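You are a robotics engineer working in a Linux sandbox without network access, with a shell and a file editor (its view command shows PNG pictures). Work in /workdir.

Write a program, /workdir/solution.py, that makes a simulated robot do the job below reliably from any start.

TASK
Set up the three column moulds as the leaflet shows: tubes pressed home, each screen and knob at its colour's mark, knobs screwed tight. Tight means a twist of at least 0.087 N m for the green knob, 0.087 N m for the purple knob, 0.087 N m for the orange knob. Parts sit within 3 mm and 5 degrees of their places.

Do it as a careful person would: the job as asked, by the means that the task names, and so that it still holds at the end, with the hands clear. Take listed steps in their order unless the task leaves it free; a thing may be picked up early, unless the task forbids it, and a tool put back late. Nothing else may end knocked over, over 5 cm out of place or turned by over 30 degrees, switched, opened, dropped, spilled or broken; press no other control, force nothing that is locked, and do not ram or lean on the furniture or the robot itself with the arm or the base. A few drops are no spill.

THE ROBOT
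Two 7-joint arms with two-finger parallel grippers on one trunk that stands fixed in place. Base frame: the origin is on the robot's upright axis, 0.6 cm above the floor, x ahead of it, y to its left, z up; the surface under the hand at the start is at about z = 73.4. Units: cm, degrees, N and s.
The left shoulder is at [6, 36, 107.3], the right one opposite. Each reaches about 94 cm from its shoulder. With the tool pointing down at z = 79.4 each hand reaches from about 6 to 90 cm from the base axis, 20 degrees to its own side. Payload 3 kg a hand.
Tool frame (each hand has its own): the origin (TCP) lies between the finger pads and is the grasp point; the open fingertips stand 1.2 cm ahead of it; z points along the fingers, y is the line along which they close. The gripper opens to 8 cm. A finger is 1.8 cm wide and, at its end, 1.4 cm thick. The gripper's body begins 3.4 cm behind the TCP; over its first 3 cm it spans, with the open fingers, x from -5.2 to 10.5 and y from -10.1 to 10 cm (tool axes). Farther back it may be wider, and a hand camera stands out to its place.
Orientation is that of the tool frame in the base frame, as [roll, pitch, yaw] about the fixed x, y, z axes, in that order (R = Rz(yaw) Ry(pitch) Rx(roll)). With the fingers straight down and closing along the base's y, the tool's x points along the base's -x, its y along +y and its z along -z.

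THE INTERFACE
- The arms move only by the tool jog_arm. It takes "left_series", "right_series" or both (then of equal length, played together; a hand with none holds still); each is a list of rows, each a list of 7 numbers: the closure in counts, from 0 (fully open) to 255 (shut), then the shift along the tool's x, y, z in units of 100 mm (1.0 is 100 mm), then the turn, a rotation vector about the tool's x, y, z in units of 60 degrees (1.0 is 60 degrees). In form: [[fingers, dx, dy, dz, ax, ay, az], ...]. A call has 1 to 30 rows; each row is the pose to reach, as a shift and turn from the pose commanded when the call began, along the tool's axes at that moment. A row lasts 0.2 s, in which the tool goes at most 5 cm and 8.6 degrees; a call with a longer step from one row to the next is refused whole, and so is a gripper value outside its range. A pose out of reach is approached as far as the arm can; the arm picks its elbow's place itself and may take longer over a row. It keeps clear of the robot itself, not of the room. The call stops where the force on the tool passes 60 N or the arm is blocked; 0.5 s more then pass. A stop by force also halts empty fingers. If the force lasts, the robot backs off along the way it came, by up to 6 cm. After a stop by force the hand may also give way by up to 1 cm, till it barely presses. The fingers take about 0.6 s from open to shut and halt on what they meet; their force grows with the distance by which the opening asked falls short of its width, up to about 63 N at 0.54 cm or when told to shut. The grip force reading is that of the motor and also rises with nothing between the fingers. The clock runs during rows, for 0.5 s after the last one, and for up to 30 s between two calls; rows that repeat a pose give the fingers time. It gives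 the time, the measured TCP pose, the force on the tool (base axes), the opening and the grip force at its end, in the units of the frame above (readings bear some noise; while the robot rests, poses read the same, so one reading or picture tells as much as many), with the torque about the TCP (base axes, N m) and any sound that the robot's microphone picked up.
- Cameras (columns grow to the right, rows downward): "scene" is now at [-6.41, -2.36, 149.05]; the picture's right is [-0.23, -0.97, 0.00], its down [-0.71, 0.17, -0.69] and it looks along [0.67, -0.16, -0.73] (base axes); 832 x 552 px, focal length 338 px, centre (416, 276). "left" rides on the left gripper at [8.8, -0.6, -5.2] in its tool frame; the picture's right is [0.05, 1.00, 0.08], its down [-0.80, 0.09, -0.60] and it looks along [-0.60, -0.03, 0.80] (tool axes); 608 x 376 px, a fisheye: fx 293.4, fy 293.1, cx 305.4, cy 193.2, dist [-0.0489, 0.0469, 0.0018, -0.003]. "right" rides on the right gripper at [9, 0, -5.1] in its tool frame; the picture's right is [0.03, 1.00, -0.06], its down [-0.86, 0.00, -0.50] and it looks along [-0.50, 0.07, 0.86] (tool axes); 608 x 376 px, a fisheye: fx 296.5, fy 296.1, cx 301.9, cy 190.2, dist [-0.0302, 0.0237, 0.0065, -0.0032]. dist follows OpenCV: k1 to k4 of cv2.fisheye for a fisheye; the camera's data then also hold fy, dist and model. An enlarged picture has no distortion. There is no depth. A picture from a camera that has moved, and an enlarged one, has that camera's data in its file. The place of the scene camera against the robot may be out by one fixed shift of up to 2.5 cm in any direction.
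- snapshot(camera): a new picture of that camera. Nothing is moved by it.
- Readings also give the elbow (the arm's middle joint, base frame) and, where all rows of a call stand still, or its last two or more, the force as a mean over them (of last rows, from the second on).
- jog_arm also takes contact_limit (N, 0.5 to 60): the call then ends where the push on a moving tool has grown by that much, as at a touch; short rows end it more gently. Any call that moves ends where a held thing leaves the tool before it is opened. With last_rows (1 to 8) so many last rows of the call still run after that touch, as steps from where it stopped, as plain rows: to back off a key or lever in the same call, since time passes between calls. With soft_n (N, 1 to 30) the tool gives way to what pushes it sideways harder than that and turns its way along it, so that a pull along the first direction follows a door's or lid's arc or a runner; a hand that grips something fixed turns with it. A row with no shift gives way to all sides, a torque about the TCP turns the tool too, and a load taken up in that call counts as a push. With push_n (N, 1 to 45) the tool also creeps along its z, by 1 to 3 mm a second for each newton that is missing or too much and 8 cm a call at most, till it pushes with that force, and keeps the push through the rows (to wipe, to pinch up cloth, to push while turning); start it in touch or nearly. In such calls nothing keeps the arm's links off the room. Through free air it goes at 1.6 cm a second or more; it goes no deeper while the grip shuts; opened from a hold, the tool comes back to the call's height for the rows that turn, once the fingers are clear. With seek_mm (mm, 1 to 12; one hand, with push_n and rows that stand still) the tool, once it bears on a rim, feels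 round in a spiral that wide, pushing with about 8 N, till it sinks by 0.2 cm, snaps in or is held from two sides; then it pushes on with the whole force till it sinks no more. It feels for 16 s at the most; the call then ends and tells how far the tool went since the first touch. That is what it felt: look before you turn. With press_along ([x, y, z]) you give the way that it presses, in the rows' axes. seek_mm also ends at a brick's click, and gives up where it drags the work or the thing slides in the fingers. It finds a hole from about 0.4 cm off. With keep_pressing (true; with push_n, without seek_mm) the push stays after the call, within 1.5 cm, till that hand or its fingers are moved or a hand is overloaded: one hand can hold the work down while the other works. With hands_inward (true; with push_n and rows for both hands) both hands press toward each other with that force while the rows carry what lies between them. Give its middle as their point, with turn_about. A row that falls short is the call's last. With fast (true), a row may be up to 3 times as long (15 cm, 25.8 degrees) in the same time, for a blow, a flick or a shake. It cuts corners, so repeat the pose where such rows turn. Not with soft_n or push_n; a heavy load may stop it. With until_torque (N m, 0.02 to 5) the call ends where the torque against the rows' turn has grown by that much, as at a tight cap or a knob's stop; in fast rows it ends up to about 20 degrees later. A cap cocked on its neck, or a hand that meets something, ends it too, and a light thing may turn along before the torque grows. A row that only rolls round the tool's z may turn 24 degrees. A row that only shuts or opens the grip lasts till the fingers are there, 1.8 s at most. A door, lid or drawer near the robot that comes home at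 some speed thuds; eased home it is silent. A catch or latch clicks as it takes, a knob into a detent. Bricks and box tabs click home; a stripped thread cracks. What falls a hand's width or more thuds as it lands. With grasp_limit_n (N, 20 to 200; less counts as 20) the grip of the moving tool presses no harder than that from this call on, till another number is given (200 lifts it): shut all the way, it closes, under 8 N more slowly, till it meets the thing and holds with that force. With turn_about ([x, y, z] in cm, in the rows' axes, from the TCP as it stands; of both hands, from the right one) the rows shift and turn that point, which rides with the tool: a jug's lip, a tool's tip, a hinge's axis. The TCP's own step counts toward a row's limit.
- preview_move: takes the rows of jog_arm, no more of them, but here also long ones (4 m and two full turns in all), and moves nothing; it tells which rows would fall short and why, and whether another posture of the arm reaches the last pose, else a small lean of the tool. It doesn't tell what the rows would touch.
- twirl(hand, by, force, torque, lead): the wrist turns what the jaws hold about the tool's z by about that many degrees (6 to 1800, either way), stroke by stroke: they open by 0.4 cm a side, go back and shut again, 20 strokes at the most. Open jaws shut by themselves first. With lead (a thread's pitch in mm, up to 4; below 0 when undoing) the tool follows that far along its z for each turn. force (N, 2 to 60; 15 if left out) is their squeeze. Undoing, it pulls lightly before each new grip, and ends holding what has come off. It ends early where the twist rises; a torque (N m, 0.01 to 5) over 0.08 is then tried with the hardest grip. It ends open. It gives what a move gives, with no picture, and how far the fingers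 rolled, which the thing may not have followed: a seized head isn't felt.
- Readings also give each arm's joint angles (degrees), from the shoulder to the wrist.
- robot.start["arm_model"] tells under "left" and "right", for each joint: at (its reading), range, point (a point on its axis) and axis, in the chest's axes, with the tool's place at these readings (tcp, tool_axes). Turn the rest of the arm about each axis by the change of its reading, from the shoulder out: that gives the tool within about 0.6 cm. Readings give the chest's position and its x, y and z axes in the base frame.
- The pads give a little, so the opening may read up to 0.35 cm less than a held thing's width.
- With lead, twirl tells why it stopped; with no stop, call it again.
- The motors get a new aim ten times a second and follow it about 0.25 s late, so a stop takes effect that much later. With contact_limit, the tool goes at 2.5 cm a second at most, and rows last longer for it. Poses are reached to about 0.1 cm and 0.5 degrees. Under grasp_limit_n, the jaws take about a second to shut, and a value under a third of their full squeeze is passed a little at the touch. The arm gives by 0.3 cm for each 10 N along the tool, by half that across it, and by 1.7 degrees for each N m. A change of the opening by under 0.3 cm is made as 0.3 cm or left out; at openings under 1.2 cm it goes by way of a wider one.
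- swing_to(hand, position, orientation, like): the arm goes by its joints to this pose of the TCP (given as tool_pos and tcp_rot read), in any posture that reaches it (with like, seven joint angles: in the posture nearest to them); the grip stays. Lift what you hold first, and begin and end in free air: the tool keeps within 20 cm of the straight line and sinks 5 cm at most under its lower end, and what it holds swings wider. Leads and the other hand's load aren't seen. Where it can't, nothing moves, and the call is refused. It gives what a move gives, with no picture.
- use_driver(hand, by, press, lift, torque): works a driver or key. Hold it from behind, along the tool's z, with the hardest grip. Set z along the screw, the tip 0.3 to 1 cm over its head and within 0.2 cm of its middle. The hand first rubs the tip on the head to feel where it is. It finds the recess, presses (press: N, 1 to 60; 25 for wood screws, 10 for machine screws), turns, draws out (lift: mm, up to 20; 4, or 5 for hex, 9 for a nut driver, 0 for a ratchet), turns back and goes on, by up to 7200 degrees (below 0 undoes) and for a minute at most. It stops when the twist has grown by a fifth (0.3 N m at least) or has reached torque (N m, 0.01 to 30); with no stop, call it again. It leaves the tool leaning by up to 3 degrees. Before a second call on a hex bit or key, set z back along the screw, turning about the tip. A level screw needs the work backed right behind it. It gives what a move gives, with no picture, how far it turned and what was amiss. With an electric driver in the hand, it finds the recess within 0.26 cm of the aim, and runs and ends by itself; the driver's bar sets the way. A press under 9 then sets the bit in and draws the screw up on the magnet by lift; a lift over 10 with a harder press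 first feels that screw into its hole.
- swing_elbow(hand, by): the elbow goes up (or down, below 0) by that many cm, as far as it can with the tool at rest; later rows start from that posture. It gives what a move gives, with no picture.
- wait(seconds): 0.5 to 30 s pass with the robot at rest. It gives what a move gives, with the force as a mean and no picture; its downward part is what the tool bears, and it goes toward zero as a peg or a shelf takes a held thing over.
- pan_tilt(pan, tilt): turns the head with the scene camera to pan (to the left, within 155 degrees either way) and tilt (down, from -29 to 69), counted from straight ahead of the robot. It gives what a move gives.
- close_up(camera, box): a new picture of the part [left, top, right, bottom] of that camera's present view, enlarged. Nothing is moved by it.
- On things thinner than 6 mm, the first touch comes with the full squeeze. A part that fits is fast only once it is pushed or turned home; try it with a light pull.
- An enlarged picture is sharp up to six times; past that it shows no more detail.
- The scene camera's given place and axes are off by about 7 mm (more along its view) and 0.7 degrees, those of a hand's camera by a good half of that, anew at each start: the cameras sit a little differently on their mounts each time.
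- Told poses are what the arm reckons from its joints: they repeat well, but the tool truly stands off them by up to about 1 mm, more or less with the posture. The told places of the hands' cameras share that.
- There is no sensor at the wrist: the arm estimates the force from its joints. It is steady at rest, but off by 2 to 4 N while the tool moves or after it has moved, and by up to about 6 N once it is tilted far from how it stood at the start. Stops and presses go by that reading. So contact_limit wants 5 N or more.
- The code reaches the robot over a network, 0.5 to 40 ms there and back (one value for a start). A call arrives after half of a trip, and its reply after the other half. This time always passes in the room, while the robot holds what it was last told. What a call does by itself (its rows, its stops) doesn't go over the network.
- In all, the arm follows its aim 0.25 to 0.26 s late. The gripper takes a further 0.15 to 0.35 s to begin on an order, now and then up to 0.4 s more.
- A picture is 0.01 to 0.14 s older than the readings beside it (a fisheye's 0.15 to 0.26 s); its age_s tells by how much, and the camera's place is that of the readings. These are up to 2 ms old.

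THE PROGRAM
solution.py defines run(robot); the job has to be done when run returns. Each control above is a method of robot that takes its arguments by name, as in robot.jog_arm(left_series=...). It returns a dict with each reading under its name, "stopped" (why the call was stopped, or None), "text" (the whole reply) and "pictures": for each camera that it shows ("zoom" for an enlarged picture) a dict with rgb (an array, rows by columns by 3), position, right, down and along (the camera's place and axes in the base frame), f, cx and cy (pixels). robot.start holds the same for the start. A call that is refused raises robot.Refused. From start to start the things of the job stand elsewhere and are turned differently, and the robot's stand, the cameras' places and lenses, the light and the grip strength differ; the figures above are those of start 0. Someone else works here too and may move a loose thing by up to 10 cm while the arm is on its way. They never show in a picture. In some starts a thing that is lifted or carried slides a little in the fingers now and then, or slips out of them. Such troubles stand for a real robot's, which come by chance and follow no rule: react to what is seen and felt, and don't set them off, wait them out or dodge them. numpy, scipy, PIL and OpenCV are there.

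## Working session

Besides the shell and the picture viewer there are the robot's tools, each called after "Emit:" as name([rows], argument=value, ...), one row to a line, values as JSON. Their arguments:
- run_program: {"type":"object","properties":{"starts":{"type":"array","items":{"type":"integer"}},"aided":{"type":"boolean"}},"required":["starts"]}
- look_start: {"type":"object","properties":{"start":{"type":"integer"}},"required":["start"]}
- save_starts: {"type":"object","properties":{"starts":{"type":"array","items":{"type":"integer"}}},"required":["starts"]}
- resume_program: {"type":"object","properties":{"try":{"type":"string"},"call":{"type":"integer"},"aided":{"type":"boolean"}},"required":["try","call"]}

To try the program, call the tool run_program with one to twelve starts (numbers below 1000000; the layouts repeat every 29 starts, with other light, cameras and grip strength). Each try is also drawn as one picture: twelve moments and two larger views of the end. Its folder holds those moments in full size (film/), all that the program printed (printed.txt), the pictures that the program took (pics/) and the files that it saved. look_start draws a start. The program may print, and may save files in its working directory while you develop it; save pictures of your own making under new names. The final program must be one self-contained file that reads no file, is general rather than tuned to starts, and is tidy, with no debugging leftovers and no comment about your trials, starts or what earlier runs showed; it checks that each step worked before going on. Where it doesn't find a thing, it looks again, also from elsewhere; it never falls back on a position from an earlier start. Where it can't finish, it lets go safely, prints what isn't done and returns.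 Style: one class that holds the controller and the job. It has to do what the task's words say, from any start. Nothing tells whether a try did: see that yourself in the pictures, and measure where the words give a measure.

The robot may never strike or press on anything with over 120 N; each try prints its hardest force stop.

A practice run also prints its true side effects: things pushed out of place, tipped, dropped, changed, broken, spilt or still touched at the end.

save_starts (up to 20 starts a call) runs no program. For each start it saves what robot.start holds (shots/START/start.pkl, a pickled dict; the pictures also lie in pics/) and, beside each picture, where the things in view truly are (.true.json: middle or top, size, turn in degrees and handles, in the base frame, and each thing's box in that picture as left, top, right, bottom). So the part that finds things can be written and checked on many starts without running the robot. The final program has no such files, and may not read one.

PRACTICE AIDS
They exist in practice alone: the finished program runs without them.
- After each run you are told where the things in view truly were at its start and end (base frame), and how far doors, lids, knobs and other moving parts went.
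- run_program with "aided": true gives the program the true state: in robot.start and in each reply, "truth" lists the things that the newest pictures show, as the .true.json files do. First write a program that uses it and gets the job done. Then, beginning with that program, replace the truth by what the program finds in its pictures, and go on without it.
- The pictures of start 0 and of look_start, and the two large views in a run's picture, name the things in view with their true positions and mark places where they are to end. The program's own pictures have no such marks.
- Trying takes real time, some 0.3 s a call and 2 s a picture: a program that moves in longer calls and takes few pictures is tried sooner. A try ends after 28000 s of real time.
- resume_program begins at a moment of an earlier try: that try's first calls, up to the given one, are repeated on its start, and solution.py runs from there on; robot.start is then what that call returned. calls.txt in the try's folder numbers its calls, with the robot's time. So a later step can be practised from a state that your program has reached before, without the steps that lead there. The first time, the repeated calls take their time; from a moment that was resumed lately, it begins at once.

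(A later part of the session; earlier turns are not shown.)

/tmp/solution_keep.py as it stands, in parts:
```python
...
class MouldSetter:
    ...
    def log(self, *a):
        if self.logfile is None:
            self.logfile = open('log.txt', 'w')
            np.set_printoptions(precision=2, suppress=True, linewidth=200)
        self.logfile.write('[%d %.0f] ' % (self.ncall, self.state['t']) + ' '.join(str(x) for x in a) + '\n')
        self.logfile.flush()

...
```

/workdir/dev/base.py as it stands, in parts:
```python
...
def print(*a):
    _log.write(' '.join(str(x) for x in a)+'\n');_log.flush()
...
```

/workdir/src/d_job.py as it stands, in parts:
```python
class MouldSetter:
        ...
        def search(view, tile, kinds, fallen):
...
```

View /workdir/runs/036_start20/film.png

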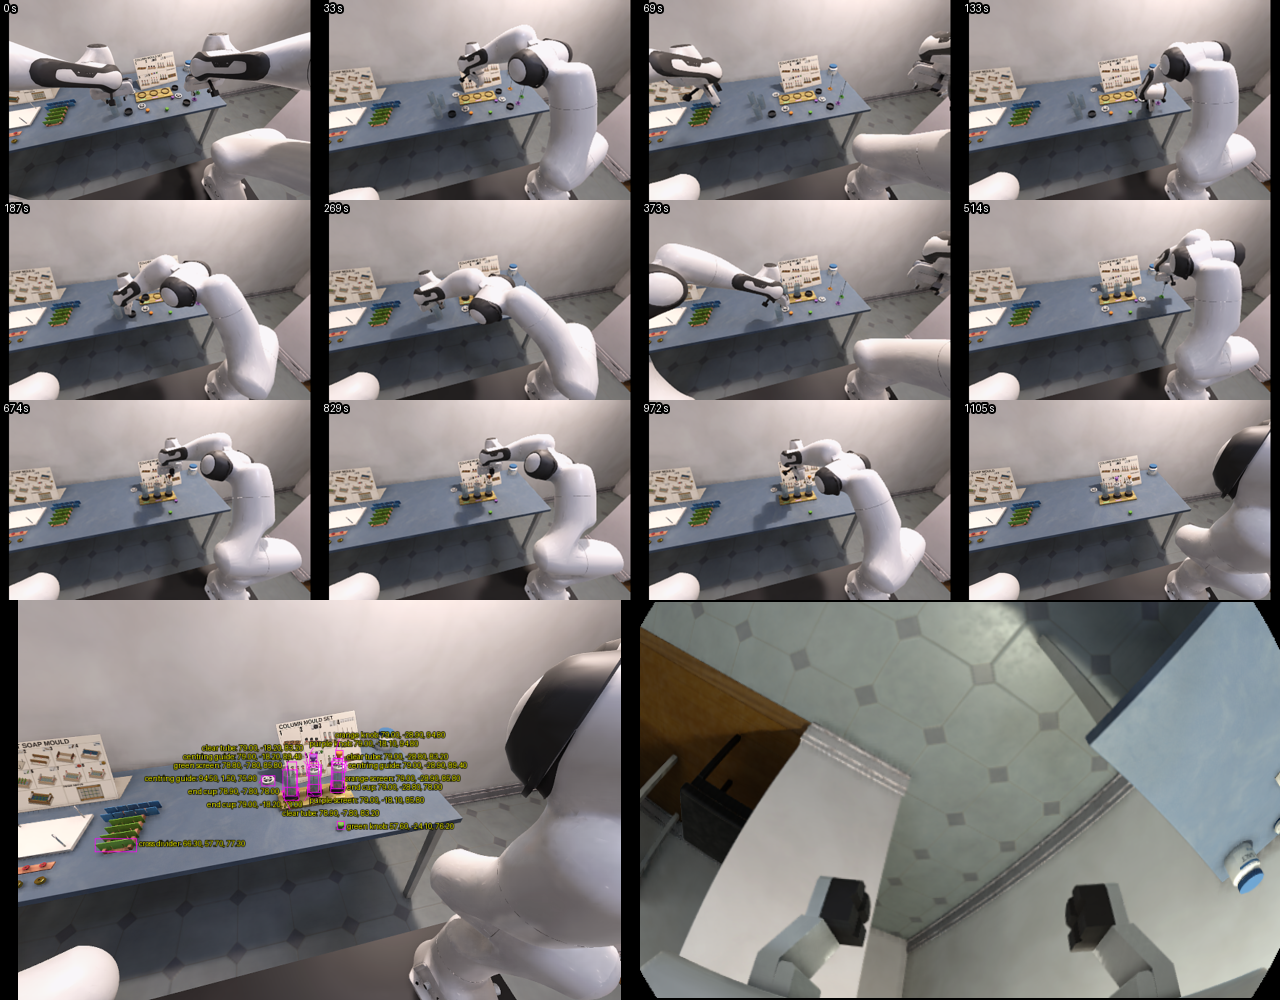

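```bash
cd /workdir && cat > dev/twist.py <<'E'
import re,glob,sys,numpy as np
np.set_printoptions(precision=2,suppress=True,linewidth=200)
allr=[]
for r in sorted(glob.glob('runs/%s_*'%sys.argv[1])):
    d={}
    for l in open(r+'/log.txt'):
        m=re.search(r'\]\s+(regrip|firm 0|firm 1|back).* F \[(.*?)\] M \[(.*?)\]',l)
        if m: d.setdefault(m[1],[]).append([float(m[2].split(',')[2]),float(m[3].split(',')[2])])
        if ' stroke ' in l: d={};st=l.split('stroke')[1].strip()
        if 'TWIST' in l:
            row=[np.mean(d[k],0)[1] for k in('regrip','firm 0','back','firm 1')]+[np.mean(d['firm 1'],0)[0],np.std(np.array(d['back'])[:,1]),len(d['firm 1'])]
            allr.append(row);print(r[9:],np.array(row),st)
print('regrip, push only, back, turning, push N, sd, n');print(np.mean(allr,0),np.std(allr,0))
E
python3 dev/twist.py 033
```

```text
start58 [-0.03 -0.04 -0.    0.16 42.62  0.08 21.  ] right 270 [-0. -0. -1.]
start58 [-0.   -0.06  0.02  0.18 41.67  0.08 21.  ] right 270 [-0. -0. -1.]
start58 [ 0.04 -0.07 -0.01  0.23 41.76  0.1  21.  ] right 270 [-0. -0. -1.]
start60 [ 0.01 -0.03 -0.03  0.18 41.66  0.04 21.  ] right 270 [-0. -0. -1.]
start60 [-0.01  0.02 -0.01  0.14 42.14  0.07 21.  ] right 270 [-0. -0. -1.]
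start60 [ 0.    0.04  0.01  0.21 42.26  0.05 21.  ] right 270 [-0. -0. -1.]
start63 [ 0.01  0.02  0.    0.28 43.19  0.06 21.  ] right 270 [-0. -0. -1.]
start63 [ 0.01  0.02  0.04  0.23 44.13  0.07 21.  ] right 270 [-0. -0. -1.]
start63 [-0.07 -0.04 -0.09  0.1  41.1   0.05 21.  ] left 105 [ 0.19  0.09 -0.98]
start65 [-0.06 -0.02 -0.05  0.24 41.79  0.05 21.  ] right 270 [-0. -0. -1.]
start65 [-0.07 -0.07 -0.1   0.25 41.61  0.05 21.  ] right 270 [-0. -0. -1.]
start65 [-0.05 -0.03 -0.07  0.27 42.8   0.08 21.  ] right 270 [-0.  0. -1.]
start66 [-0.08 -0.1  -0.01  0.19 42.39  0.09 21.  ] right 270 [-0. -0. -1.]
start66 [-0.02  0.04 -0.01  0.18 42.16  0.07 21.  ] right 135 [ 0.01  0.1  -0.99]
start66 [-0.07 -0.02  0.    0.14 42.71  0.1  18.  ] right 90 [ 0.15  0.27 -0.95]
start68 [ 0.    0.03  0.02  0.32 41.42  0.06 21.  ] right 270 [-0. -0. -1.]
start68 [ 0.13  0.16  0.1   0.34 41.31  0.08 21.  ] right 135 [ 0.    0.31 -0.95]
start68 [ 0.04  0.06  0.06  0.26 41.5   0.06 21.  ] right 270 [-0. -0. -1.]
start71 [ 0.1   0.07  0.1   0.4  42.    0.07 21.  ] right 270 [-0. -0. -1.]
start71 [ 0.14  0.17  0.1   0.37 40.9   0.08 21.  ] right 270 [-0. -0. -1.]
start71 [ 0.08  0.07  0.12  0.42 41.95  0.08 21.  ] right 270 [-0. -0. -1.]
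start72 [ 0.   -0.    0.04  0.21 39.25  0.04 21.  ] right 270 [-0. -0. -1.]
start72 [ 0.03  0.06  0.03  0.21 38.39  0.05 21.  ] right 270 [-0. -0. -1.]
start72 [-0.02 -0.01 -0.03  0.2  36.86  0.07 15.  ] right 75 [ 0.12  0.17 -0.98]
start74 [-0.   -0.05 -0.    0.25 43.5   0.09 21.  ] right 270 [-0. -0. -1.]
start74 [-0.01  0.06  0.    0.22 43.14  0.09 21.  ] right 270 [-0. -0. -1.]
start74 [-0.02 -0.04 -0.    0.21 42.56  0.08 21.  ] right 105 [ 0.02  0.1  -0.99]
start75 [-0.02 -0.01  0.01  0.17 39.68  0.06 21.  ] right 270 [-0. -0. -1.]
start75 [-0.03  0.01  0.02  0.2  39.67  0.07 21.  ] right 270 [-0. -0. -1.]
start75 [-0.04  0.11  0.    0.24 38.21  0.09 21.  ] right 135 [-0.    0.1  -0.99]
start76 [ 0.05  0.1   0.05  0.24 40.73  0.1  21.  ] right 270 [-0. -0. -1.]
start76 [ 0.    0.05  0.05  0.32 40.41  0.08 21.  ] right 270 [-0. -0. -1.]
start76 [ 0.03  0.05  0.09  0.26 40.66  0.12 21.  ] right 120 [ 0.01  0.1  -0.99]
start77 [-0.11 -0.08 -0.06  0.06 43.41  0.05 21.  ] right 270 [-0. -0. -1.]
start77 [-0.11 -0.09 -0.07  0.06 43.55  0.06 42.  ] right 270 [-0. -0. -1.]
start77 [-0.12 -0.15 -0.06  0.09 43.45  0.05 21.  ] right 270 [-0. -0. -1.]
start77 [-0.08 -0.04  0.02  0.21 43.06  0.07 21.  ] right 120 [ 0.02  0.1  -0.99]
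regrip, push only, back, turning, push N, sd, n
[-0.01  0.01  0.01  0.22 41.61  0.07 21.32] [0.06 0.07 0.05 0.08 1.6  0.02 3.61]
```

```bash
cd /workdir && python3 build.py
```

```text
1614 lines
```

Emit:
run_program(starts=[27,49,50,51,52,53,54,55,56,57,61,62])

```text
start 27: the program ran to its end; ended at 1440 s after 916 calls; force stops 0; side effects: none; picture: runs/037_start27/film.png
truly, at the start (base frame, cm): end cup middle [63.2, -29.7, 75.5], turned -60.0 degrees; green screen middle [95.8, -41.3, 82.9], turned -95.0 degrees; centring guide middle [62.4, 4.5, 75.2], turned -100.0 degrees; end cup middle [67.6, 16.9, 75.5], turned -48.0 degrees; purple screen middle [75.5, -40.3, 82.9], turned -126.0 degrees; centring guide middle [74.2, -32.6, 75.2], turned -109.0 degrees; end cup middle [84.2, -32.4, 75.5], turned -86.0 degrees; orange screen middle [69.2, -41.8, 82.9], turned -113.0 degrees; centring guide middle [81.1, 13.2, 75.2], turned -67.0 degrees; clear tube middle [58.3, 26.9, 80.2], turned -69.0 degrees; green knob middle [70.1, -8.0, 75.4], turned -114.0 degrees; clear tube middle [66.6, 29.7, 80.2], turned -94.0 degrees; purple knob middle [68.1, -1.0, 75.4], turned -53.0 degrees; clear tube middle [88.3, 28.8, 80.2], turned -91.0 degrees; orange knob middle [59.4, -2.7, 75.4], turned -105.0 degrees
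truly, at the end (base frame, cm): end cup middle [80.8, -18.2, 77.2], turned -132.0 degrees; green screen middle [78.7, 2.9, 85.1], turned -153.0 degrees; centring guide middle [79.6, -7.6, 88.7], turned -128.0 degrees; end cup middle [78.6, 2.8, 77.2], turned -155.0 degrees; purple screen middle [79.6, -7.6, 85.1], turned 133.0 degrees; centring guide middle [80.8, -18.3, 88.7], turned -178.0 degrees; end cup middle [79.7, -7.6, 77.2], turned -65.0 degrees; orange screen middle [80.8, -18.2, 85.1], turned 134.0 degrees; centring guide middle [78.7, 2.9, 88.7], turned -112.0 degrees; clear tube middle [78.6, 2.8, 82.5], turned -151.0 degrees; green knob middle [78.7, 2.9, 94.1], turned 58.0 degrees; clear tube middle [79.7, -7.6, 82.5], turned -170.0 degrees; purple knob middle [79.6, -7.6, 94.1], turned 134.0 degrees; clear tube middle [80.8, -18.2, 82.5], turned 158.0 degrees; orange knob middle [80.8, -18.2, 94.1], turned 14.0 degrees; cross divider middle [58.8, 66.5, 76.7], turned -84.0 degrees
The orange knob is tight, with a twist of about 0.20 N m.
The purple knob is tight, with a twist of about 0.23 N m.
The green knob is tight, with a twist of about 0.16 N m.
All three moulds are set up.

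start 49: the program ran to its end; ended at 1308 s after 840 calls; force stops 0; side effects: none; picture: runs/037_start49/film.png
truly, at the start (base frame, cm): end cup middle [60.4, -41.9, 76.3], turned -75.0 degrees; green screen middle [70.4, -57.3, 83.6], turned -125.0 degrees; centring guide middle [66.6, -5.7, 75.9], turned -99.0 degrees; end cup middle [81.7, -39.4, 76.3], turned -48.0 degrees; purple screen middle [63.2, -50.4, 83.6], turned -47.0 degrees; centring guide middle [86.6, 0.3, 75.9], turned -90.0 degrees; end cup middle [63.0, 5.2, 76.3], turned -99.0 degrees; orange screen middle [83.9, -52.0, 83.6], turned -80.0 degrees; centring guide middle [70.6, -38.7, 75.9], turned -75.0 degrees; clear tube middle [63.4, 14.8, 81.0], turned -86.0 degrees; green knob middle [57.6, -24.1, 76.2], turned -98.0 degrees; clear tube middle [74.0, 12.3, 81.0], turned -82.0 degrees; purple knob middle [69.1, -32.7, 76.2], turned -116.0 degrees; clear tube middle [79.4, 19.7, 81.0], turned -72.0 degrees; orange knob middle [60.3, -9.4, 76.2], turned -95.0 degrees
truly, at the end (base frame, cm): end cup middle [79.0, -7.6, 78.0], turned -17.0 degrees; green screen middle [78.9, -7.6, 85.8], turned 27.0 degrees; centring guide middle [79.0, -18.1, 89.4], turned -110.0 degrees; end cup middle [79.0, -18.2, 78.0], turned -77.0 degrees; purple screen middle [79.0, -18.1, 85.8], turned 117.0 degrees; centring guide middle [79.0, -28.7, 89.4], turned 93.0 degrees; end cup middle [79.0, -28.8, 78.0], turned -164.0 degrees; orange screen middle [79.0, -28.7, 85.8], turned 62.0 degrees; centring guide middle [78.9, -7.6, 89.4], turned -102.0 degrees; clear tube middle [79.0, -7.6, 83.2], turned -98.0 degrees; green knob middle [78.9, -7.6, 94.8], turned 74.0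 degrees; clear tube middle [79.0, -18.2, 83.2], turned -102.0 degrees; purple knob middle [79.0, -18.1, 94.8], turned 74.0 degrees; clear tube middle [79.0, -28.8, 83.2], turned -105.0 degrees; orange knob middle [79.0, -28.7, 94.8], turned 38.0 degrees; cross divider middle [66.3, 57.7, 77.3], turned -90.0 degrees
The orange knob is tight, with a twist of about 0.20 N m.
The green knob is tight, with a twist of about 0.24 N m.
The purple knob is tight, with a twist of about 0.23 N m.
All three moulds are set up.

start 50: the program ran to its end; ended at 1643 s after 1072 calls; force stops 0; side effects: none; picture: runs/037_start50/film.png
truly, at the start (base frame, cm): end cup middle [64.8, 2.5, 76.3], turned -136.0 degrees; green screen middle [62.5, -46.4, 83.5], turned -98.0 degrees; centring guide middle [66.5, -29.1, 76.0], turned -91.0 degrees; end cup middle [75.2, 8.7, 76.3], turned -103.0 degrees; purple screen middle [62.1, 22.3, 83.5], turned -44.0 degrees; centring guide middle [82.5, 15.8, 76.0], turned -133.0 degrees; end cup middle [74.7, -34.5, 76.3], turned -101.0 degrees; orange screen middle [83.4, -48.5, 83.5], turned -99.0 degrees; centring guide middle [85.9, -34.9, 76.0], turned -88.0 degrees; clear tube middle [76.2, -49.6, 80.9], turned -96.0 degrees; green knob middle [65.7, -4.1, 76.2], turned -118.0 degrees; clear tube middle [72.8, 21.9, 80.9], turned -84.0 degrees; purple knob middle [61.7, -23.9, 76.2], turned -73.0 degrees; clear tube middle [94.2, 15.6, 80.9], turned -128.0 degrees; orange knob middle [61.3, -11.6, 76.2], turned -58.0 degrees
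truly, at the end (base frame, cm): end cup middle [82.0, -21.2, 77.9], turned 114.0 degrees; green screen middle [81.1, -0.6, 85.6], turned 89.0 degrees; centring guide middle [82.1, -21.3, 89.1], turned -143.0 degrees; end cup middle [81.0, -0.6, 77.9], turned -158.0 degrees; purple screen middle [81.4, -10.8, 85.6], turned 8.0 degrees; centring guide middle [81.1, -0.6, 89.1], turned -170.0 degrees; end cup middle [81.6, -10.8, 77.9], turned -101.0 degrees; orange screen middle [82.1, -21.3, 85.6], turned -50.0 degrees; centring guide middle [81.5, -10.8, 89.1], turned -57.0 degrees; clear tube middle [82.0, -21.2, 83.1], turned 156.0 degrees; green knob middle [81.1, -0.6, 94.4], turned 171.0 degrees; clear tube middle [81.0, -0.6, 83.1], turned -103.0 degrees; purple knob middle [81.4, -10.8, 94.4], turned 138.0 degrees; clear tube middle [81.6, -10.8, 83.1], turned -170.0 degrees; orange knob middle [82.1, -21.3, 94.4], turned 92.0 degrees; cross divider middle [64.1, 64.3, 77.5], turned -87.0 degrees
Looking again: the cup is not where it was seen.
The orange knob is tight, with a twist of about 0.16 N m.
The purple knob is tight, with a twist of about 0.22 N m.
The green knob is tight, with a twist of about 0.16 N m.
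All three moulds are set up.

start 51: the program ran to its end; ended at 1658 s after 1074 calls; force stops 0; side effects: none; picture: runs/037_start51/film.png
truly, at the start (base frame, cm): end cup middle [64.3, -31.2, 75.5], turned -64.0 degrees; green screen middle [64.1, -44.0, 82.4], turned -90.0 degrees; centring guide middle [59.3, -10.5, 75.2], turned -60.0 degrees; end cup middle [68.8, 3.9, 75.5], turned -94.0 degrees; purple screen middle [98.3, -32.9, 82.4], turned -108.0 degrees; centring guide middle [71.1, 13.9, 75.2], turned -89.0 degrees; end cup middle [82.1, 15.6, 75.5], turned -59.0 degrees; orange screen middle [72.5, -43.5, 82.4], turned -87.0 degrees; centring guide middle [71.4, -32.6, 75.2], turned -101.0 degrees; clear tube middle [62.4, 16.8, 79.9], turned -81.0 degrees; green knob middle [68.7, -15.5, 75.5], turned -123.0 degrees; clear tube middle [71.0, 23.1, 79.9], turned -122.0 degrees; purple knob middle [84.5, -31.0, 75.5], turned -59.0 degrees; clear tube middle [78.5, 26.7, 79.9], turned -102.0 degrees; orange knob middle [60.2, -17.3, 75.5], turned -87.0 degrees
truly, at the end (base frame, cm): end cup middle [82.0, -19.5, 77.1], turned -71.0 degrees; green screen middle [80.1, 0.3, 84.5], turned 6.0 degrees; centring guide middle [81.9, -19.5, 87.8], turned -92.0 degrees; end cup middle [81.0, -9.6, 77.1], turned -73.0 degrees; purple screen middle [81.0, -9.5, 84.5], turned 21.0 degrees; centring guide middle [80.1, 0.3, 87.8], turned -116.0 degrees; end cup middle [80.0, 0.2, 77.1], turned 90.0 degrees; orange screen middle [81.9, -19.5, 84.5], turned -98.0 degrees; centring guide middle [81.0, -9.5, 87.8], turned -108.0 degrees; clear tube middle [82.0, -19.5, 82.0], turned -138.0 degrees; green knob middle [80.1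, 0.3, 92.9], turned 80.0 degrees; clear tube middle [80.0, 0.2, 82.0], turned -160.0 degrees; purple knob middle [81.0, -9.5, 92.9], turned 60.0 degrees; clear tube middle [81.0, -9.6, 82.0], turned -159.0 degrees; orange knob middle [81.9, -19.5, 92.9], turned 56.0 degrees; cross divider middle [60.4, 64.6, 76.7], turned -84.0 degrees
Looking again: the knob is not where it was seen.
The orange knob is tight, with a twist of about 0.23 N m.
The purple knob is tight, with a twist of about 0.23 N m.
The green knob is tight, with a twist of about 0.25 N m.
All three moulds are set up.

start 52: the program ran to its end; ended at 1282 s after 848 calls; force stops 0; side effects: none; picture: runs/037_start52/film.png
truly, at the start (base frame, cm): end cup middle [56.7, -3.0, 75.0], turned -76.0 degrees; green screen middle [90.6, -52.9, 82.1], turned -70.0 degrees; centring guide middle [56.7, -34.8, 74.7], turned -59.0 degrees; end cup middle [61.5, 2.7, 75.0], turned -104.0 degrees; purple screen middle [59.7, -55.7, 82.1], turned -79.0 degrees; centring guide middle [63.9, -46.4, 74.7], turned -93.0 degrees; end cup middle [77.7, 2.0, 75.0], turned -116.0 degrees; orange screen middle [74.1, -55.4, 82.1], turned -94.0 degrees; centring guide middle [89.6, -44.3, 74.7], turned -128.0 degrees; clear tube middle [56.3, 7.7, 79.6], turned -109.0 degrees; green knob middle [57.7, -24.9, 74.9], turned -58.0 degrees; clear tube middle [66.5, 13.4, 79.6], turned -111.0 degrees; purple knob middle [66.9, -27.9, 74.9], turned -99.0 degrees; clear tube middle [85.7, 11.3, 79.6], turned -112.0 degrees; orange knob middle [66.9, -14.3, 74.9], turned -63.0 degrees
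truly, at the end (base frame, cm): end cup middle [78.1, -21.7, 76.6], turned 175.0 degrees; green screen middle [78.6, -11.4, 84.3], turned -170.0 degrees; centring guide middle [78.0, -21.7, 87.7], turned -130.0 degrees; end cup middle [78.6, -11.6, 76.6], turned 16.0 degrees; purple screen middle [78.1, -21.7, 84.3], turned -170.0 degrees; centring guide middle [78.6, -11.5, 87.7], turned -165.0 degrees; end cup middle [77.6, -32.0, 76.6], turned -163.0 degrees; orange screen middle [77.6, -31.9, 84.3], turned -179.0 degrees; centring guide middle [77.6, -31.9, 87.7], turned -17.0 degrees; clear tube middle [78.6, -11.6, 81.7], turned 127.0 degrees; green knob middle [78.6, -11.4, 93.0], turned 111.0 degrees; clear tube middle [77.6, -32.0, 81.7], turned 162.0 degrees; purple knob middle [78.1, -21.7, 93.0], turned 102.0 degrees; clear tube middle [78.1, -21.7, 81.7], turned 140.0 degrees; orange knob middle [77.6, -31.9, 93.0], turned 127.0 degrees
The green knob is tight, with a twist of about 0.23 N m.
The purple knob is tight, with a twist of about 0.19 N m.
The orange knob is tight, with a twist of about 0.25 N m.
All three moulds are set up.

start 53: the program ran to its end; ended at 1408 s after 922 calls; force stops 0; side effects: none; picture: runs/037_start53/film.png
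truly, at the start (base frame, cm): end cup middle [57.9, 1.7, 74.4], turned -111.0 degrees; green screen middle [85.3, -50.4, 81.2], turned -126.0 degrees; centring guide middle [57.3, -22.4, 74.1], turned -93.0 degrees; end cup middle [65.5, -3.4, 74.4], turned -61.0 degrees; purple screen middle [70.4, -55.5, 81.2], turned -117.0 degrees; centring guide middle [72.6, -47.9, 74.1], turned -98.0 degrees; end cup middle [73.0, 6.5, 74.4], turned -75.0 degrees; orange screen middle [56.4, -52.9, 81.2], turned -102.0 degrees; centring guide middle [80.2, -40.2, 74.1], turned -121.0 degrees; clear tube middle [66.5, 13.6, 78.7], turned -78.0 degrees; green knob middle [59.3, -40.8, 74.3], turned -111.0 degrees; clear tube middle [72.9, 20.3, 78.7], turned -87.0 degrees; purple knob middle [63.4, -12.1, 74.3], turned -67.0 degrees; clear tube middle [86.7, 14.3, 78.7], turned -83.0 degrees; orange knob middle [65.4, -31.3, 74.3], turned -64.0 degrees
truly, at the end (base frame, cm): end cup middle [79.1, -11.1, 75.9], turned 175.0 degrees; green screen middle [79.1, -11.1, 83.2], turned 23.0 degrees; centring guide middle [79.1, -11.1, 86.5], turned -157.0 degrees; end cup middle [78.5, -20.9, 75.9], turned -147.0 degrees; purple screen middle [78.4, -20.9, 83.2], turned 32.0 degrees; centring guide middle [78.5, -20.9, 86.5], turned 175.0 degrees; end cup middle [77.9, -30.6, 75.9], turned 5.0 degrees; orange screen middle [77.9, -30.5, 83.2], turned 39.0 degrees; centring guide middle [77.9, -30.5, 86.5], turned -47.0 degrees; clear tube middle [79.1, -11.1, 80.8], turned -161.0 degrees; green knob middle [79.1, -11.1, 91.5], turned 48.0 degrees; clear tube middle [77.9, -30.6, 80.8], turned -25.0 degrees; purple knob middle [78.4, -20.9, 91.5], turned 58.0 degrees; clear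 tube middle [78.5, -20.9, 80.8], turned -162.0 degrees; orange knob middle [77.9, -30.5, 91.5], turned 70.0 degrees
Looking again: the cup is not where it was seen.
Looking again: the guide slipped out of the fingers.
The purple knob is tight, with a twist of about 0.20 N m.
The green knob is tight, with a twist of about 0.27 N m.
The orange knob is tight, with a twist of about 0.24 N m.
All three moulds are set up.

start 54: the program ran to its end; ended at 1361 s after 928 calls; force stops 0; side effects: none; picture: runs/037_start54/film.png
truly, at the start (base frame, cm): end cup middle [62.2, -1.8, 75.2], turned -61.0 degrees; green screen middle [76.4, -52.2, 82.4], turned -90.0 degrees; centring guide middle [59.4, -40.1, 74.9], turned -115.0 degrees; end cup middle [76.7, 0.2, 75.2], turned -109.0 degrees; purple screen middle [63.2, -58.9, 82.4], turned -86.0 degrees; centring guide middle [70.8, -44.0, 74.9], turned -129.0 degrees; end cup middle [84.0, -1.9, 75.2], turned -111.0 degrees; orange screen middle [54.3, -49.8, 82.4], turned -130.0 degrees; centring guide middle [83.2, -43.9, 74.9], turned -66.0 degrees; clear tube middle [61.7, 16.6, 79.8], turned -113.0 degrees; green knob middle [61.2, -30.9, 75.2], turned -120.0 degrees; clear tube middle [70.8, 12.2, 79.8], turned -112.0 degrees; purple knob middle [70.4, -16.4, 75.2], turned -79.0 degrees; clear tube middle [82.0, 7.5, 79.8], turned -92.0 degrees; orange knob middle [67.3, -22.2, 75.2], turned -83.0 degrees
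truly, at the end (base frame, cm): end cup middle [80.1, -12.1, 76.9], turned 164.0 degrees; green screen middle [80.1, -12.1, 84.5], turned -154.0 degrees; centring guide middle [80.1, -12.2, 88.0], turned 145.0 degrees; end cup middle [79.1, -22.4, 76.9], turned 58.0 degrees; purple screen middle [79.1, -22.3, 84.5], turned 165.0 degrees; centring guide middle [79.1, -22.4, 88.0], turned 172.0 degrees; end cup middle [78.2, -32.6, 76.9], turned 36.0 degrees; orange screen middle [78.0, -32.6, 84.5], turned 106.0 degrees; centring guide middle [78.1, -32.6, 88.0], turned -143.0 degrees; clear tube middle [78.2, -32.6, 82.0], turned 153.0 degrees; green knob middle [80.1, -12.1, 93.3], turned 74.0 degrees; clear tube middle [79.1, -22.4, 82.0], turned 172.0 degrees; purple knob middle [79.1, -22.3, 93.3], turned 84.0 degrees; clear tube middle [80.1, -12.1, 82.0], turned 145.0 degrees; orange knob middle [78.0, -32.6, 93.3], turned 65.0 degrees
Looking again: the tube slipped out of the fingers.
The orange knob is tight, with a twist of about 0.15 N m.
The green knob is tight, with a twist of about 0.13 N m.
The purple knob is tight, with a twist of about 0.17 N m.
All three moulds are set up.

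start 55: the program ran to its end; ended at 1590 s after 1093 calls; force stops 0; side effects: none; picture: runs/037_start55/film.png
truly, at the start (base frame, cm): end cup middle [61.5, 10.2, 74.7], turned -82.0 degrees; green screen middle [82.4, -41.9, 81.6], turned -66.0 degrees; centring guide middle [87.7, 14.6, 74.4], turned -119.0 degrees; end cup middle [71.3, 6.6, 74.7], turned -98.0 degrees; purple screen middle [73.7, -45.9, 81.6], turned -96.0 degrees; centring guide middle [79.8, -34.5, 74.4], turned -76.0 degrees; end cup middle [86.1, -29.7, 74.7], turned -108.0 degrees; orange screen middle [65.1, -51.1, 81.6], turned -121.0 degrees; centring guide middle [65.6, -35.5, 74.4], turned -78.0 degrees; clear tube middle [57.8, 20.2, 79.1], turned -44.0 degrees; green knob middle [58.6, -10.2, 74.7], turned -78.0 degrees; clear tube middle [69.4, 22.1, 79.1], turned -86.0 degrees; purple knob middle [70.0, -0.5, 74.7], turned -119.0 degrees; clear tube middle [83.6, 26.5, 79.1], turned -118.0 degrees; orange knob middle [67.8, -22.1, 74.7], turned -115.0 degrees
truly, at the end (base frame, cm): end cup middle [80.6, -11.4, 76.3], turned -176.0 degrees; green screen middle [79.7, -1.5, 83.7], turned 89.0 degrees; centring guide middle [79.7, -1.5, 87.1], turned -154.0 degrees; end cup middle [79.7, -1.5, 76.3], turned -22.0 degrees; purple screen middle [80.6, -11.3, 83.7], turned 97.0 degrees; centring guide middle [80.6, -11.4, 87.1], turned -118.0 degrees; end cup middle [81.4, -21.4, 76.3], turned -106.0 degrees; orange screen middle [81.4, -21.3, 83.7], turned -17.0 degrees; centring guide middle [81.4, -21.3, 87.1], turned -81.0 degrees; clear tube middle [81.4, -21.4, 81.2], turned -104.0 degrees; green knob middle [79.7, -1.5, 92.2], turned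 111.0 degrees; clear tube middle [79.7, -1.5, 81.2], turned -109.0 degrees; purple knob middle [80.6, -11.3, 92.2], turned 134.0 degrees; clear tube middle [80.6, -11.4, 81.2], turned 169.0 degrees; orange knob middle [81.4, -21.3, 92.2], turned 15.0 degrees; cross divider middle [61.5, 63.1, 75.8], turned -85.0 degrees
The orange knob is tight, with a twist of about 0.15 N m.
The purple knob is tight, with a twist of about 0.17 N m.
The green knob is tight, with a twist of about 0.16 N m.
All three moulds are set up.

start 56: the program ran to its end; ended at 1545 s after 965 calls; force stops 0; side effects: none; picture: runs/037_start56/film.png
truly, at the start (base frame, cm): end cup middle [63.2, -29.7, 75.5], turned -60.0 degrees; green screen middle [95.7, -41.4, 82.9], turned -95.0 degrees; centring guide middle [62.4, 4.5, 75.2], turned -100.0 degrees; end cup middle [67.6, 16.9, 75.5], turned -48.0 degrees; purple screen middle [75.4, -40.3, 82.9], turned -126.0 degrees; centring guide middle [74.2, -32.7, 75.2], turned -109.0 degrees; end cup middle [84.2, -32.5, 75.5], turned -86.0 degrees; orange screen middle [69.2, -41.8, 82.9], turned -113.0 degrees; centring guide middle [81.1, 13.1, 75.2], turned -67.0 degrees; clear tube middle [58.3, 26.9, 80.2], turned -69.0 degrees; green knob middle [70.1, -8.0, 75.4], turned -114.0 degrees; clear tube middle [66.6, 29.7, 80.2], turned -94.0 degrees; purple knob middle [68.1, -1.0, 75.4], turned -53.0 degrees; clear tube middle [88.3, 28.7, 80.2], turned -91.0 degrees; orange knob middle [59.4, -2.7, 75.4], turned -105.0 degrees
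truly, at the end (base frame, cm): end cup middle [80.6, -18.2, 77.2], turned -54.0 degrees; green screen middle [78.6, 2.9, 85.1], turned 177.0 degrees; centring guide middle [79.7, -7.6, 88.7], turned -140.0 degrees; end cup middle [78.6, 2.8, 77.2], turned 179.0 degrees; purple screen middle [79.7, -7.6, 85.1], turned 161.0 degrees; centring guide middle [80.6, -18.1, 88.7], turned -89.0 degrees; end cup middle [79.7, -7.7, 77.2], turned -89.0 degrees; orange screen middle [80.6, -18.1, 85.1], turned 134.0 degrees; centring guide middle [78.6, 2.8, 88.7], turned -123.0 degrees; clear tube middle [78.6, 2.8, 82.5], turned -167.0 degrees; green knob middle [78.6, 2.9, 94.1], turned 43.0 degrees; clear tube middle [79.7, -7.7, 82.5], turned -178.0 degrees; purple knob middle [79.7, -7.6, 94.1], turned 163.0 degrees; clear tube middle [80.6, -18.2, 82.5], turned -111.0 degrees; orange knob middle [80.6, -18.1, 94.1], turned 15.0 degrees; cross divider middle [58.8, 66.5, 76.7], turned -84.0 degrees
The orange knob is tight, with a twist of about 0.16 N m.
The purple knob is tight, with a twist of about 0.24 N m.
The green knob is tight, with a twist of about 0.20 N m.
All three moulds are set up.

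start 57: the program ran to its end; ended at 1375 s after 898 calls; force stops 0; side effects: none; picture: runs/037_start57/film.png
truly, at the start (base frame, cm): end cup middle [54.0, 13.9, 75.4], turned -90.0 degrees; green screen middle [66.6, -42.1, 81.8], turned -86.0 degrees; centring guide middle [59.3, -5.5, 75.1], turned -101.0 degrees; end cup middle [65.4, 9.3, 75.4], turned -102.0 degrees; purple screen middle [59.9, 26.9, 81.8], turned -117.0 degrees; centring guide middle [67.5, -12.4, 75.1], turned -88.0 degrees; end cup middle [76.4, 14.2, 75.4], turned -76.0 degrees; orange screen middle [78.7, -45.0, 81.8], turned -98.0 degrees; centring guide middle [58.5, -14.3, 75.1], turned -36.0 degrees; clear tube middle [84.8, -45.9, 79.5], turned -84.0 degrees; green knob middle [64.7, -27.3, 75.3], turned -100.0 degrees; clear tube middle [70.1, 28.5, 79.5], turned -65.0 degrees; purple knob middle [75.0, -28.1, 75.3], turned -129.0 degrees; clear tube middle [83.1, 27.7, 79.5], turned -71.0 degrees; orange knob middle [62.8, -35.4, 75.3], turned -60.0 degrees
truly, at the end (base frame, cm): end cup middle [80.0, -7.8, 76.8], turned -130.0 degrees; green screen middle [78.9, 1.5, 83.8], turned 113.0 degrees; centring guide middle [80.0, -7.8, 86.9], turned -120.0 degrees; end cup middle [81.0, -17.1, 76.8], turned -140.0 degrees; purple screen middle [80.0, -7.8, 83.8], turned 24.0 degrees; centring guide middle [80.9, -17.1, 86.9], turned -90.0 degrees; end cup middle [78.9, 1.4, 76.8], turned -91.0 degrees; orange screen middle [80.9, -17.1, 83.8], turned 44.0 degrees; centring guide middle [78.9, 1.5, 86.9], turned -26.0 degrees; clear tube middle [81.0, -17.1, 81.5], turned -22.0 degrees; green knob middle [78.9, 1.5, 91.7], turned 116.0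 degrees; clear tube middle [78.9, 1.4, 81.5], turned -93.0 degrees; purple knob middle [80.0, -7.8, 91.7], turned 37.0 degrees; clear tube middle [80.0, -7.8, 81.5], turned -103.0 degrees; orange knob middle [80.9, -17.1, 91.7], turned 93.0 degrees; cross divider middle [57.7, 65.9, 76.7], turned -83.0 degrees
The orange knob is tight, with a twist of about 0.19 N m.
The purple knob is tight, with a twist of about 0.14 N m.
The green knob is tight, with a twist of about 0.19 N m.
All three moulds are set up.

start 61: the program ran to its end; ended at 1265 s after 849 calls; force stops 0; side effects: none; picture: runs/037_start61/film.png
truly, at the start (base frame, cm): end cup middle [59.3, 8.0, 75.3], turned -56.0 degrees; green screen middle [57.7, -46.3, 81.9], turned -63.0 degrees; centring guide middle [60.3, -33.3, 75.0], turned -91.0 degrees; end cup middle [76.4, 6.7, 75.3], turned -82.0 degrees; purple screen middle [77.3, -51.9, 81.9], turned -127.0 degrees; centring guide middle [67.6, -33.6, 75.0], turned -70.0 degrees; end cup middle [83.2, 0.4, 75.3], turned -81.0 degrees; orange screen middle [68.5, -55.1, 81.9], turned -120.0 degrees; centring guide middle [84.4, -38.2, 75.0], turned -56.0 degrees; clear tube middle [65.6, 22.9, 79.5], turned -91.0 degrees; green knob middle [61.8, -17.2, 75.3], turned -118.0 degrees; clear tube middle [76.5, 17.9, 79.5], turned -75.0 degrees; purple knob middle [69.3, -19.6, 75.3], turned -118.0 degrees; clear tube middle [85.7, 18.6, 79.5], turned -79.0 degrees; orange knob middle [67.1, -23.3, 75.3], turned -80.0 degrees
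truly, at the end (base frame, cm): end cup middle [79.1, -18.5, 76.8], turned -147.0 degrees; green screen middle [79.5, -9.0, 83.8], turned -151.0 degrees; centring guide middle [78.7, -27.8, 87.0], turned 98.0 degrees; end cup middle [79.5, -9.0, 76.8], turned -8.0 degrees; purple screen middle [79.2, -18.4, 83.8], turned 145.0 degrees; centring guide middle [79.2, -18.4, 87.0], turned -126.0 degrees; end cup middle [78.8, -27.8, 76.8], turned -3.0 degrees; orange screen middle [78.8, -27.7, 83.8], turned 148.0 degrees; centring guide middle [79.5, -9.0, 87.0], turned 68.0 degrees; clear tube middle [79.5, -9.0, 81.5], turned -45.0 degrees; green knob middle [79.5, -9.0, 91.9], turned 18.0 degrees; clear tube middle [78.8, -27.8, 81.5], turned 53.0 degrees; purple knob middle [79.2, -18.4, 91.9], turned 42.0 degrees; clear tube middle [79.1, -18.5, 81.5], turned 166.0 degrees; orange knob middle [78.8, -27.7, 91.9], turned 59.0 degrees
The orange knob is tight, with a twist of about 0.23 N m.
The green knob is tight, with a twist of about 0.21 N m.
The purple knob is tight, with a twist of about 0.20 N m.
All three moulds are set up.

start 62: the program ran to its end; ended at 1391 s after 916 calls; force stops 0; side effects: none; picture: runs/037_start62/film.png
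truly, at the start (base frame, cm): end cup middle [60.0, 3.4, 75.7], turned -42.0 degrees; green screen middle [72.4, 25.5, 82.7], turned -86.0 degrees; centring guide middle [61.5, -35.7, 75.4], turned -114.0 degrees; end cup middle [65.5, 12.4, 75.7], turned -53.0 degrees; purple screen middle [70.8, -41.2, 82.7], turned -69.0 degrees; centring guide middle [69.1, -33.2, 75.4], turned -103.0 degrees; end cup middle [79.0, 9.1, 75.7], turned -72.0 degrees; orange screen middle [89.9, -34.8, 82.7], turned -58.0 degrees; centring guide middle [79.7, -34.5, 75.4], turned -59.0 degrees; clear tube middle [72.3, -52.1, 80.2], turned -86.0 degrees; green knob middle [61.7, -20.5, 75.6], turned -45.0 degrees; clear tube middle [59.6, 23.4, 80.2], turned -96.0 degrees; purple knob middle [66.7, -3.1, 75.6], turned -62.0 degrees; clear tube middle [88.1, 18.8, 80.2], turned -57.0 degrees; orange knob middle [55.7, -7.5, 75.6], turned -78.0 degrees
truly, at the end (base frame, cm): end cup middle [80.4, -13.0, 77.3], turned -90.0 degrees; green screen middle [79.9, -2.8, 84.8], turned 40.0 degrees; centring guide middle [80.4, -12.9, 88.2], turned -138.0 degrees; end cup middle [80.8, -23.0, 77.3], turned 159.0 degrees; purple screen middle [80.4, -12.9, 84.8], turned 76.0 degrees; centring guide middle [80.8, -22.9, 88.2], turned 154.0 degrees; end cup middle [80.0, -2.9, 77.3], turned -134.0 degrees; orange screen middle [80.8, -22.9, 84.8], turned 70.0 degrees; centring guide middle [79.9, -2.8, 88.2], turned -101.0 degrees; clear tube middle [80.4, -13.0, 82.3], turned -71.0 degrees; green knob middle [79.9, -2.8, 93.4], turned 139.0 degrees; clear tube middle [80.8, -23.0, 82.3], turned 109.0 degrees; purple knob middle [80.4, -12.9, 93.4], turned 70.0 degrees; clear tube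 middle [80.0, -2.9, 82.3], turned -100.0 degrees; orange knob middle [80.8, -22.9, 93.4], turned 43.0 degrees; cross divider middle [64.4, 62.3, 76.9], turned -88.0 degrees
The orange knob is tight, with a twist of about 0.24 N m.
The purple knob is tight, with a twist of about 0.22 N m.
The green knob is tight, with a twist of about 0.22 N m.
All three moulds are set up.
```

```bash
cd /workdir; python3 build.py final; grep "press\|snap" runs/037_start27/log.txt | cut -c1-120; python3 - <<'E'
L=[l.split() for l in open('/workdir/runs/036_start27/calls.txt')]
t=[float(l[1]) for l in L]
s=''
for k in range(125,330):
    s+=('\n%d: '%(k+1) if L[k-1][3]=='close_up' and L[k][3]!='close_up' else '')+'%s%.1f '%(L[k][3][0] if L[k][3]!='jog_arm' else '',t[k]-t[k-1])
print(s)
E
for r in runs/033_* runs/037_*; do echo -n "$r "; grep " press " $r/log.txt | sed -E 's/.*F \[[^,]*,[^,]*, ([-0-9.]*)\].*/\1/' | sort -n | tail -1 | tr '\n' ' '; grep -c " press " $r/log.txt; done
```

```text
1544 lines
[125 200]    press [78.52, 2.75, 87.15] F [-0.5, -0.7, 5.0] M [0.06, 0.18, 0.14] gap 5.29 q [23, 61, 7, 57, -3, 52, -15]
[126 201]    press [78.56, 2.78, 87.17] F [-1.8, -0.5, 8.9] M [-0.04, 0.21, 0.12] gap 5.29 q [23, 61, 7, 56, -3, 52, -15
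[127 202]    press [78.54, 2.79, 87.16] F [-1.6, -1.0, 12.7] M [-0.04, 0.11, 0.02] gap 5.29 q [23, 60, 7, 57, -4, 51, -1
[128 202]    press [78.55, 2.79, 87.16] F [-2.8, -1.5, 16.5] M [-0.15, 0.23, 0.02] gap 5.29 q [23, 61, 7, 57, -4, 51, -1
[129 203]    press [78.57, 2.78, 87.16] F [-3.0, -0.7, 19.3] M [-0.11, 0.26, 0.03] gap 5.29 q [23, 61, 7, 57, -3, 51, -1
[130 204]    press [78.61, 2.81, 87.16] F [-3.9, -0.9, 23.3] M [-0.11, 0.28, 0.04] gap 5.29 q [23, 61, 7, 57, -3, 51, -1
[131 205]    > heard: snap
[131 205]    press [78.63, 2.76, 87.06] F [-6.4, -4.0, 26.5] M [0.06, 0.2, 0.03] gap 5.29 q [23, 61, 7, 57, -3, 50, -15]
[132 206]    press [78.63, 2.76, 87.06] F [-7.7, -4.3, 30.7] M [0.01, 0.25, 0.03] gap 5.29 q [23, 61, 7, 57, -3, 50, -15
[157 248]    press [79.75, -7.79, 87.14] F [-2.7, 1.3, 3.3] M [0.03, -0.04, 0.2] gap 5.22 q [24, 69, 15, 44, -14, 50, -4
[158 249]    press [79.75, -7.79, 87.13] F [-3.0, 1.7, 7.1] M [0.08, 0.02, 0.21] gap 5.22 q [24, 69, 15, 44, -14, 50, -4
[159 250]    press [79.78, -7.8, 87.13] F [-4.0, 2.4, 10.4] M [0.08, 0.14, 0.19] gap 5.22 q [24, 69, 15, 44, -14, 50, -4
[160 251]    press [79.78, -7.79, 87.13] F [-3.4, 2.2, 14.0] M [0.09, 0.11, 0.17] gap 5.22 q [24, 69, 15, 44, -14, 50, -
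[161 252]    press [79.84, -7.83, 87.13] F [-4.6, 3.1, 17.5] M [0.08, 0.12, 0.16] gap 5.22 q [24, 70, 15, 44, -14, 50, -
[162 253]    press [79.88, -7.82, 87.12] F [-5.8, 2.1, 21.8] M [0.13, 0.11, 0.19] gap 5.22 q [24, 70, 15, 44, -14, 50, -
[163 254]    press [79.91, -7.86, 87.12] F [-4.8, 2.4, 24.3] M [0.18, 0.1, 0.19] gap 5.22 q [24, 70, 15, 44, -14, 49, -4
[164 255]    press [79.9, -7.83, 87.11] F [-4.6, 1.3, 27.5] M [0.14, 0.09, 0.22] gap 5.22 q [24, 69, 15, 44, -14, 49, -4
[165 256]    press [80.02, -7.86, 87.07] F [-3.6, 0.8, 30.4] M [0.11, 0.13, 0.19] gap 5.22 q [24, 70, 15, 44, -14, 49, -
[166 257]    > heard: snap
[166 257]    press [79.97, -7.9, 87.04] F [-10.9, 4.8, 35.5] M [0.1, 0.08, 0.27] gap 5.22 q [24, 70, 15, 44, -14, 48, -4
[167 258]    press [79.97, -7.91, 87.02] F [-11.2, 3.2, 38.6] M [0.05, 0.07, 0.22] gap 5.22 q [23, 69, 15, 45, -14, 48, 
[211 330]    press [80.67, -18.34, 87.15] F [-0.8, 0.2, 6.5] M [-0.04, 0.25, 0.08] gap 5.29 q [9, 54, 7, 65, -7, 61, -34
[212 331]    press [80.7, -18.33, 87.13] F [-1.7, -0.6, 10.2] M [-0.08, 0.27, 0.04] gap 5.29 q [9, 54, 7, 65, -7, 62, -3
[213 332]    press [80.7, -18.32, 87.13] F [-2.1, -1.1, 14.2] M [-0.11, 0.31, 0.02] gap 5.29 q [9, 54, 7, 65, -7, 62, -3
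[214 333]    press [80.73, -18.3, 87.12] F [-3.6, -1.6, 18.5] M [-0.13, 0.41, 0.03] gap 5.29 q [9, 54, 7, 64, -7, 62, -3
[215 334]    press [80.77, -18.29, 87.13] F [-4.4, -1.3, 22.7] M [-0.12, 0.43, 0.06] gap 5.29 q [9, 55, 7, 64, -7, 62, -
[216 335]    > heard: snap
[216 335]    press [80.73, -18.33, 87.05] F [-5.0, -0.6, 26.1] M [-0.1, 0.42, 0.05] gap 5.29 q [8, 54, 7, 65, -6, 61, -3
[217 336]    press [80.74, -18.33, 87.05] F [-7.7, -1.4, 31.2] M [-0.04, 0.42, 0.03] gap 5.29 q [8, 54, 7, 65, -6, 61, -
2.2 1.5 1.3 w1.1 c0.0 
131: 6.5 w1.0 c0.1 
134: 1.1 0.9 3.5 0.9 1.0 1.6 1.3 2.6 w1.0 c0.0 
144: 1.4 0.9 3.1 0.7 1.0 0.9 0.9 0.9 0.9 1.0 0.9 0.9 1.4 1.3 w1.0 c0.1 
160: 5.1 3.5 4.1 w1.1 c0.0 
165: 1.1 0.9 3.8 0.9 0.9 1.8 1.4 4.1 w1.0 c0.1 
175: 1.5 1.0 3.2 0.8 0.9 0.9 0.9 0.9 1.0 0.9 0.9 0.9 1.0 0.9 0.9 0.9 1.3 1.0 0.9 1.1 1.3 w1.1 c0.0 
198: 5.6 2.9 w1.0 c0.0 
202: 1.1 1.0 3.7 0.9 0.9 1.7 1.3 3.4 3.3 w1.0 c0.0 
213: 1.7 0.9 1.9 1.1 1.3 w1.0 c0.1 
220: 5.3 3.5 5.3 w1.1 c0.0 
225: 1.1 3.7 0.9 0.9 1.7 1.3 1.7 w1.1 c0.0 
234: 1.4 3.4 0.7 0.9 0.9 1.0 0.9 0.9 0.9 1.0 0.9 1.5 1.3 w1.1 c0.0 
249: 4.7 w1.0 c0.0 
252: 1.3 1.0 3.5 0.9 0.9 1.2 1.3 3.5 w1.1 c0.0 
262: 1.4 1.0 2.5 4.3 4.1 1.6 1.3 w1.0 c0.0 
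271: 3.9 w1.0 c0.0 
274: 1.1 1.0 3.7 1.1 1.4 4.1 w1.0 c0.1 
282: 1.4 0.9 2.5 4.3 4.2 1.5 1.3 w1.1 c0.0 
291: 4.8 w1.0 c0.1 
294: 1.0 1.0 3.5 0.9 0.9 1.2 1.3 2.3 w1.0 c0.0 
304: 1.5 1.0 1.8 1.1 1.3 w1.0 c0.1 
311: 5.7 s1.7 4.3 w1.0 c0.0 
316: 1.2 3.5 0.9 0.9 1.2 1.3 4.7 w1.1 c0.0 
325: 1.4 0.9 2.6 4.3 4.1 1.3 
runs/033_start58 35.5 21
runs/033_start60 40.5 25
runs/033_start63 44.3 30
runs/033_start65 38.6 23
runs/033_start66 46.3 32
runs/033_start68 32.1 20
runs/033_start71 43.2 26
runs/033_start72 34.3 21
runs/033_start74 23.2 15
runs/033_start75 13.5 5
runs/033_start76 36.9 22
runs/033_start77 25.2 16
runs/037_start27 38.6 26
runs/037_start49 22.5 13
runs/037_start50 32.3 20
runs/037_start51 45.4 29
runs/037_start52 46.9 28
runs/037_start53 33.0 19
runs/037_start54 46.8 29
runs/037_start55 42.1 26
runs/037_start56 39.9 29
runs/037_start57 42.1 29
runs/037_start61 40.3 26
runs/037_start62 39.8 25
```

```bash
cd /workdir && sed -n 186,196p runs/036_start27/calls.txt; cat > solution.py <<'E'
def run(robot):
    print(robot.start["text"])
    print(robot.wait(seconds=0.5)["text"])
E
```

```text
186 291.4 s jog_arm
187 292.4 s jog_arm
188 293.3 s jog_arm
189 294.2 s jog_arm
190 295.1 s jog_arm
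191 296.4 s jog_arm
192 297.4 s jog_arm
193 298.3 s jog_arm
194 299.4 s jog_arm
195 300.7 s jog_arm
196 301.8 s wait
```

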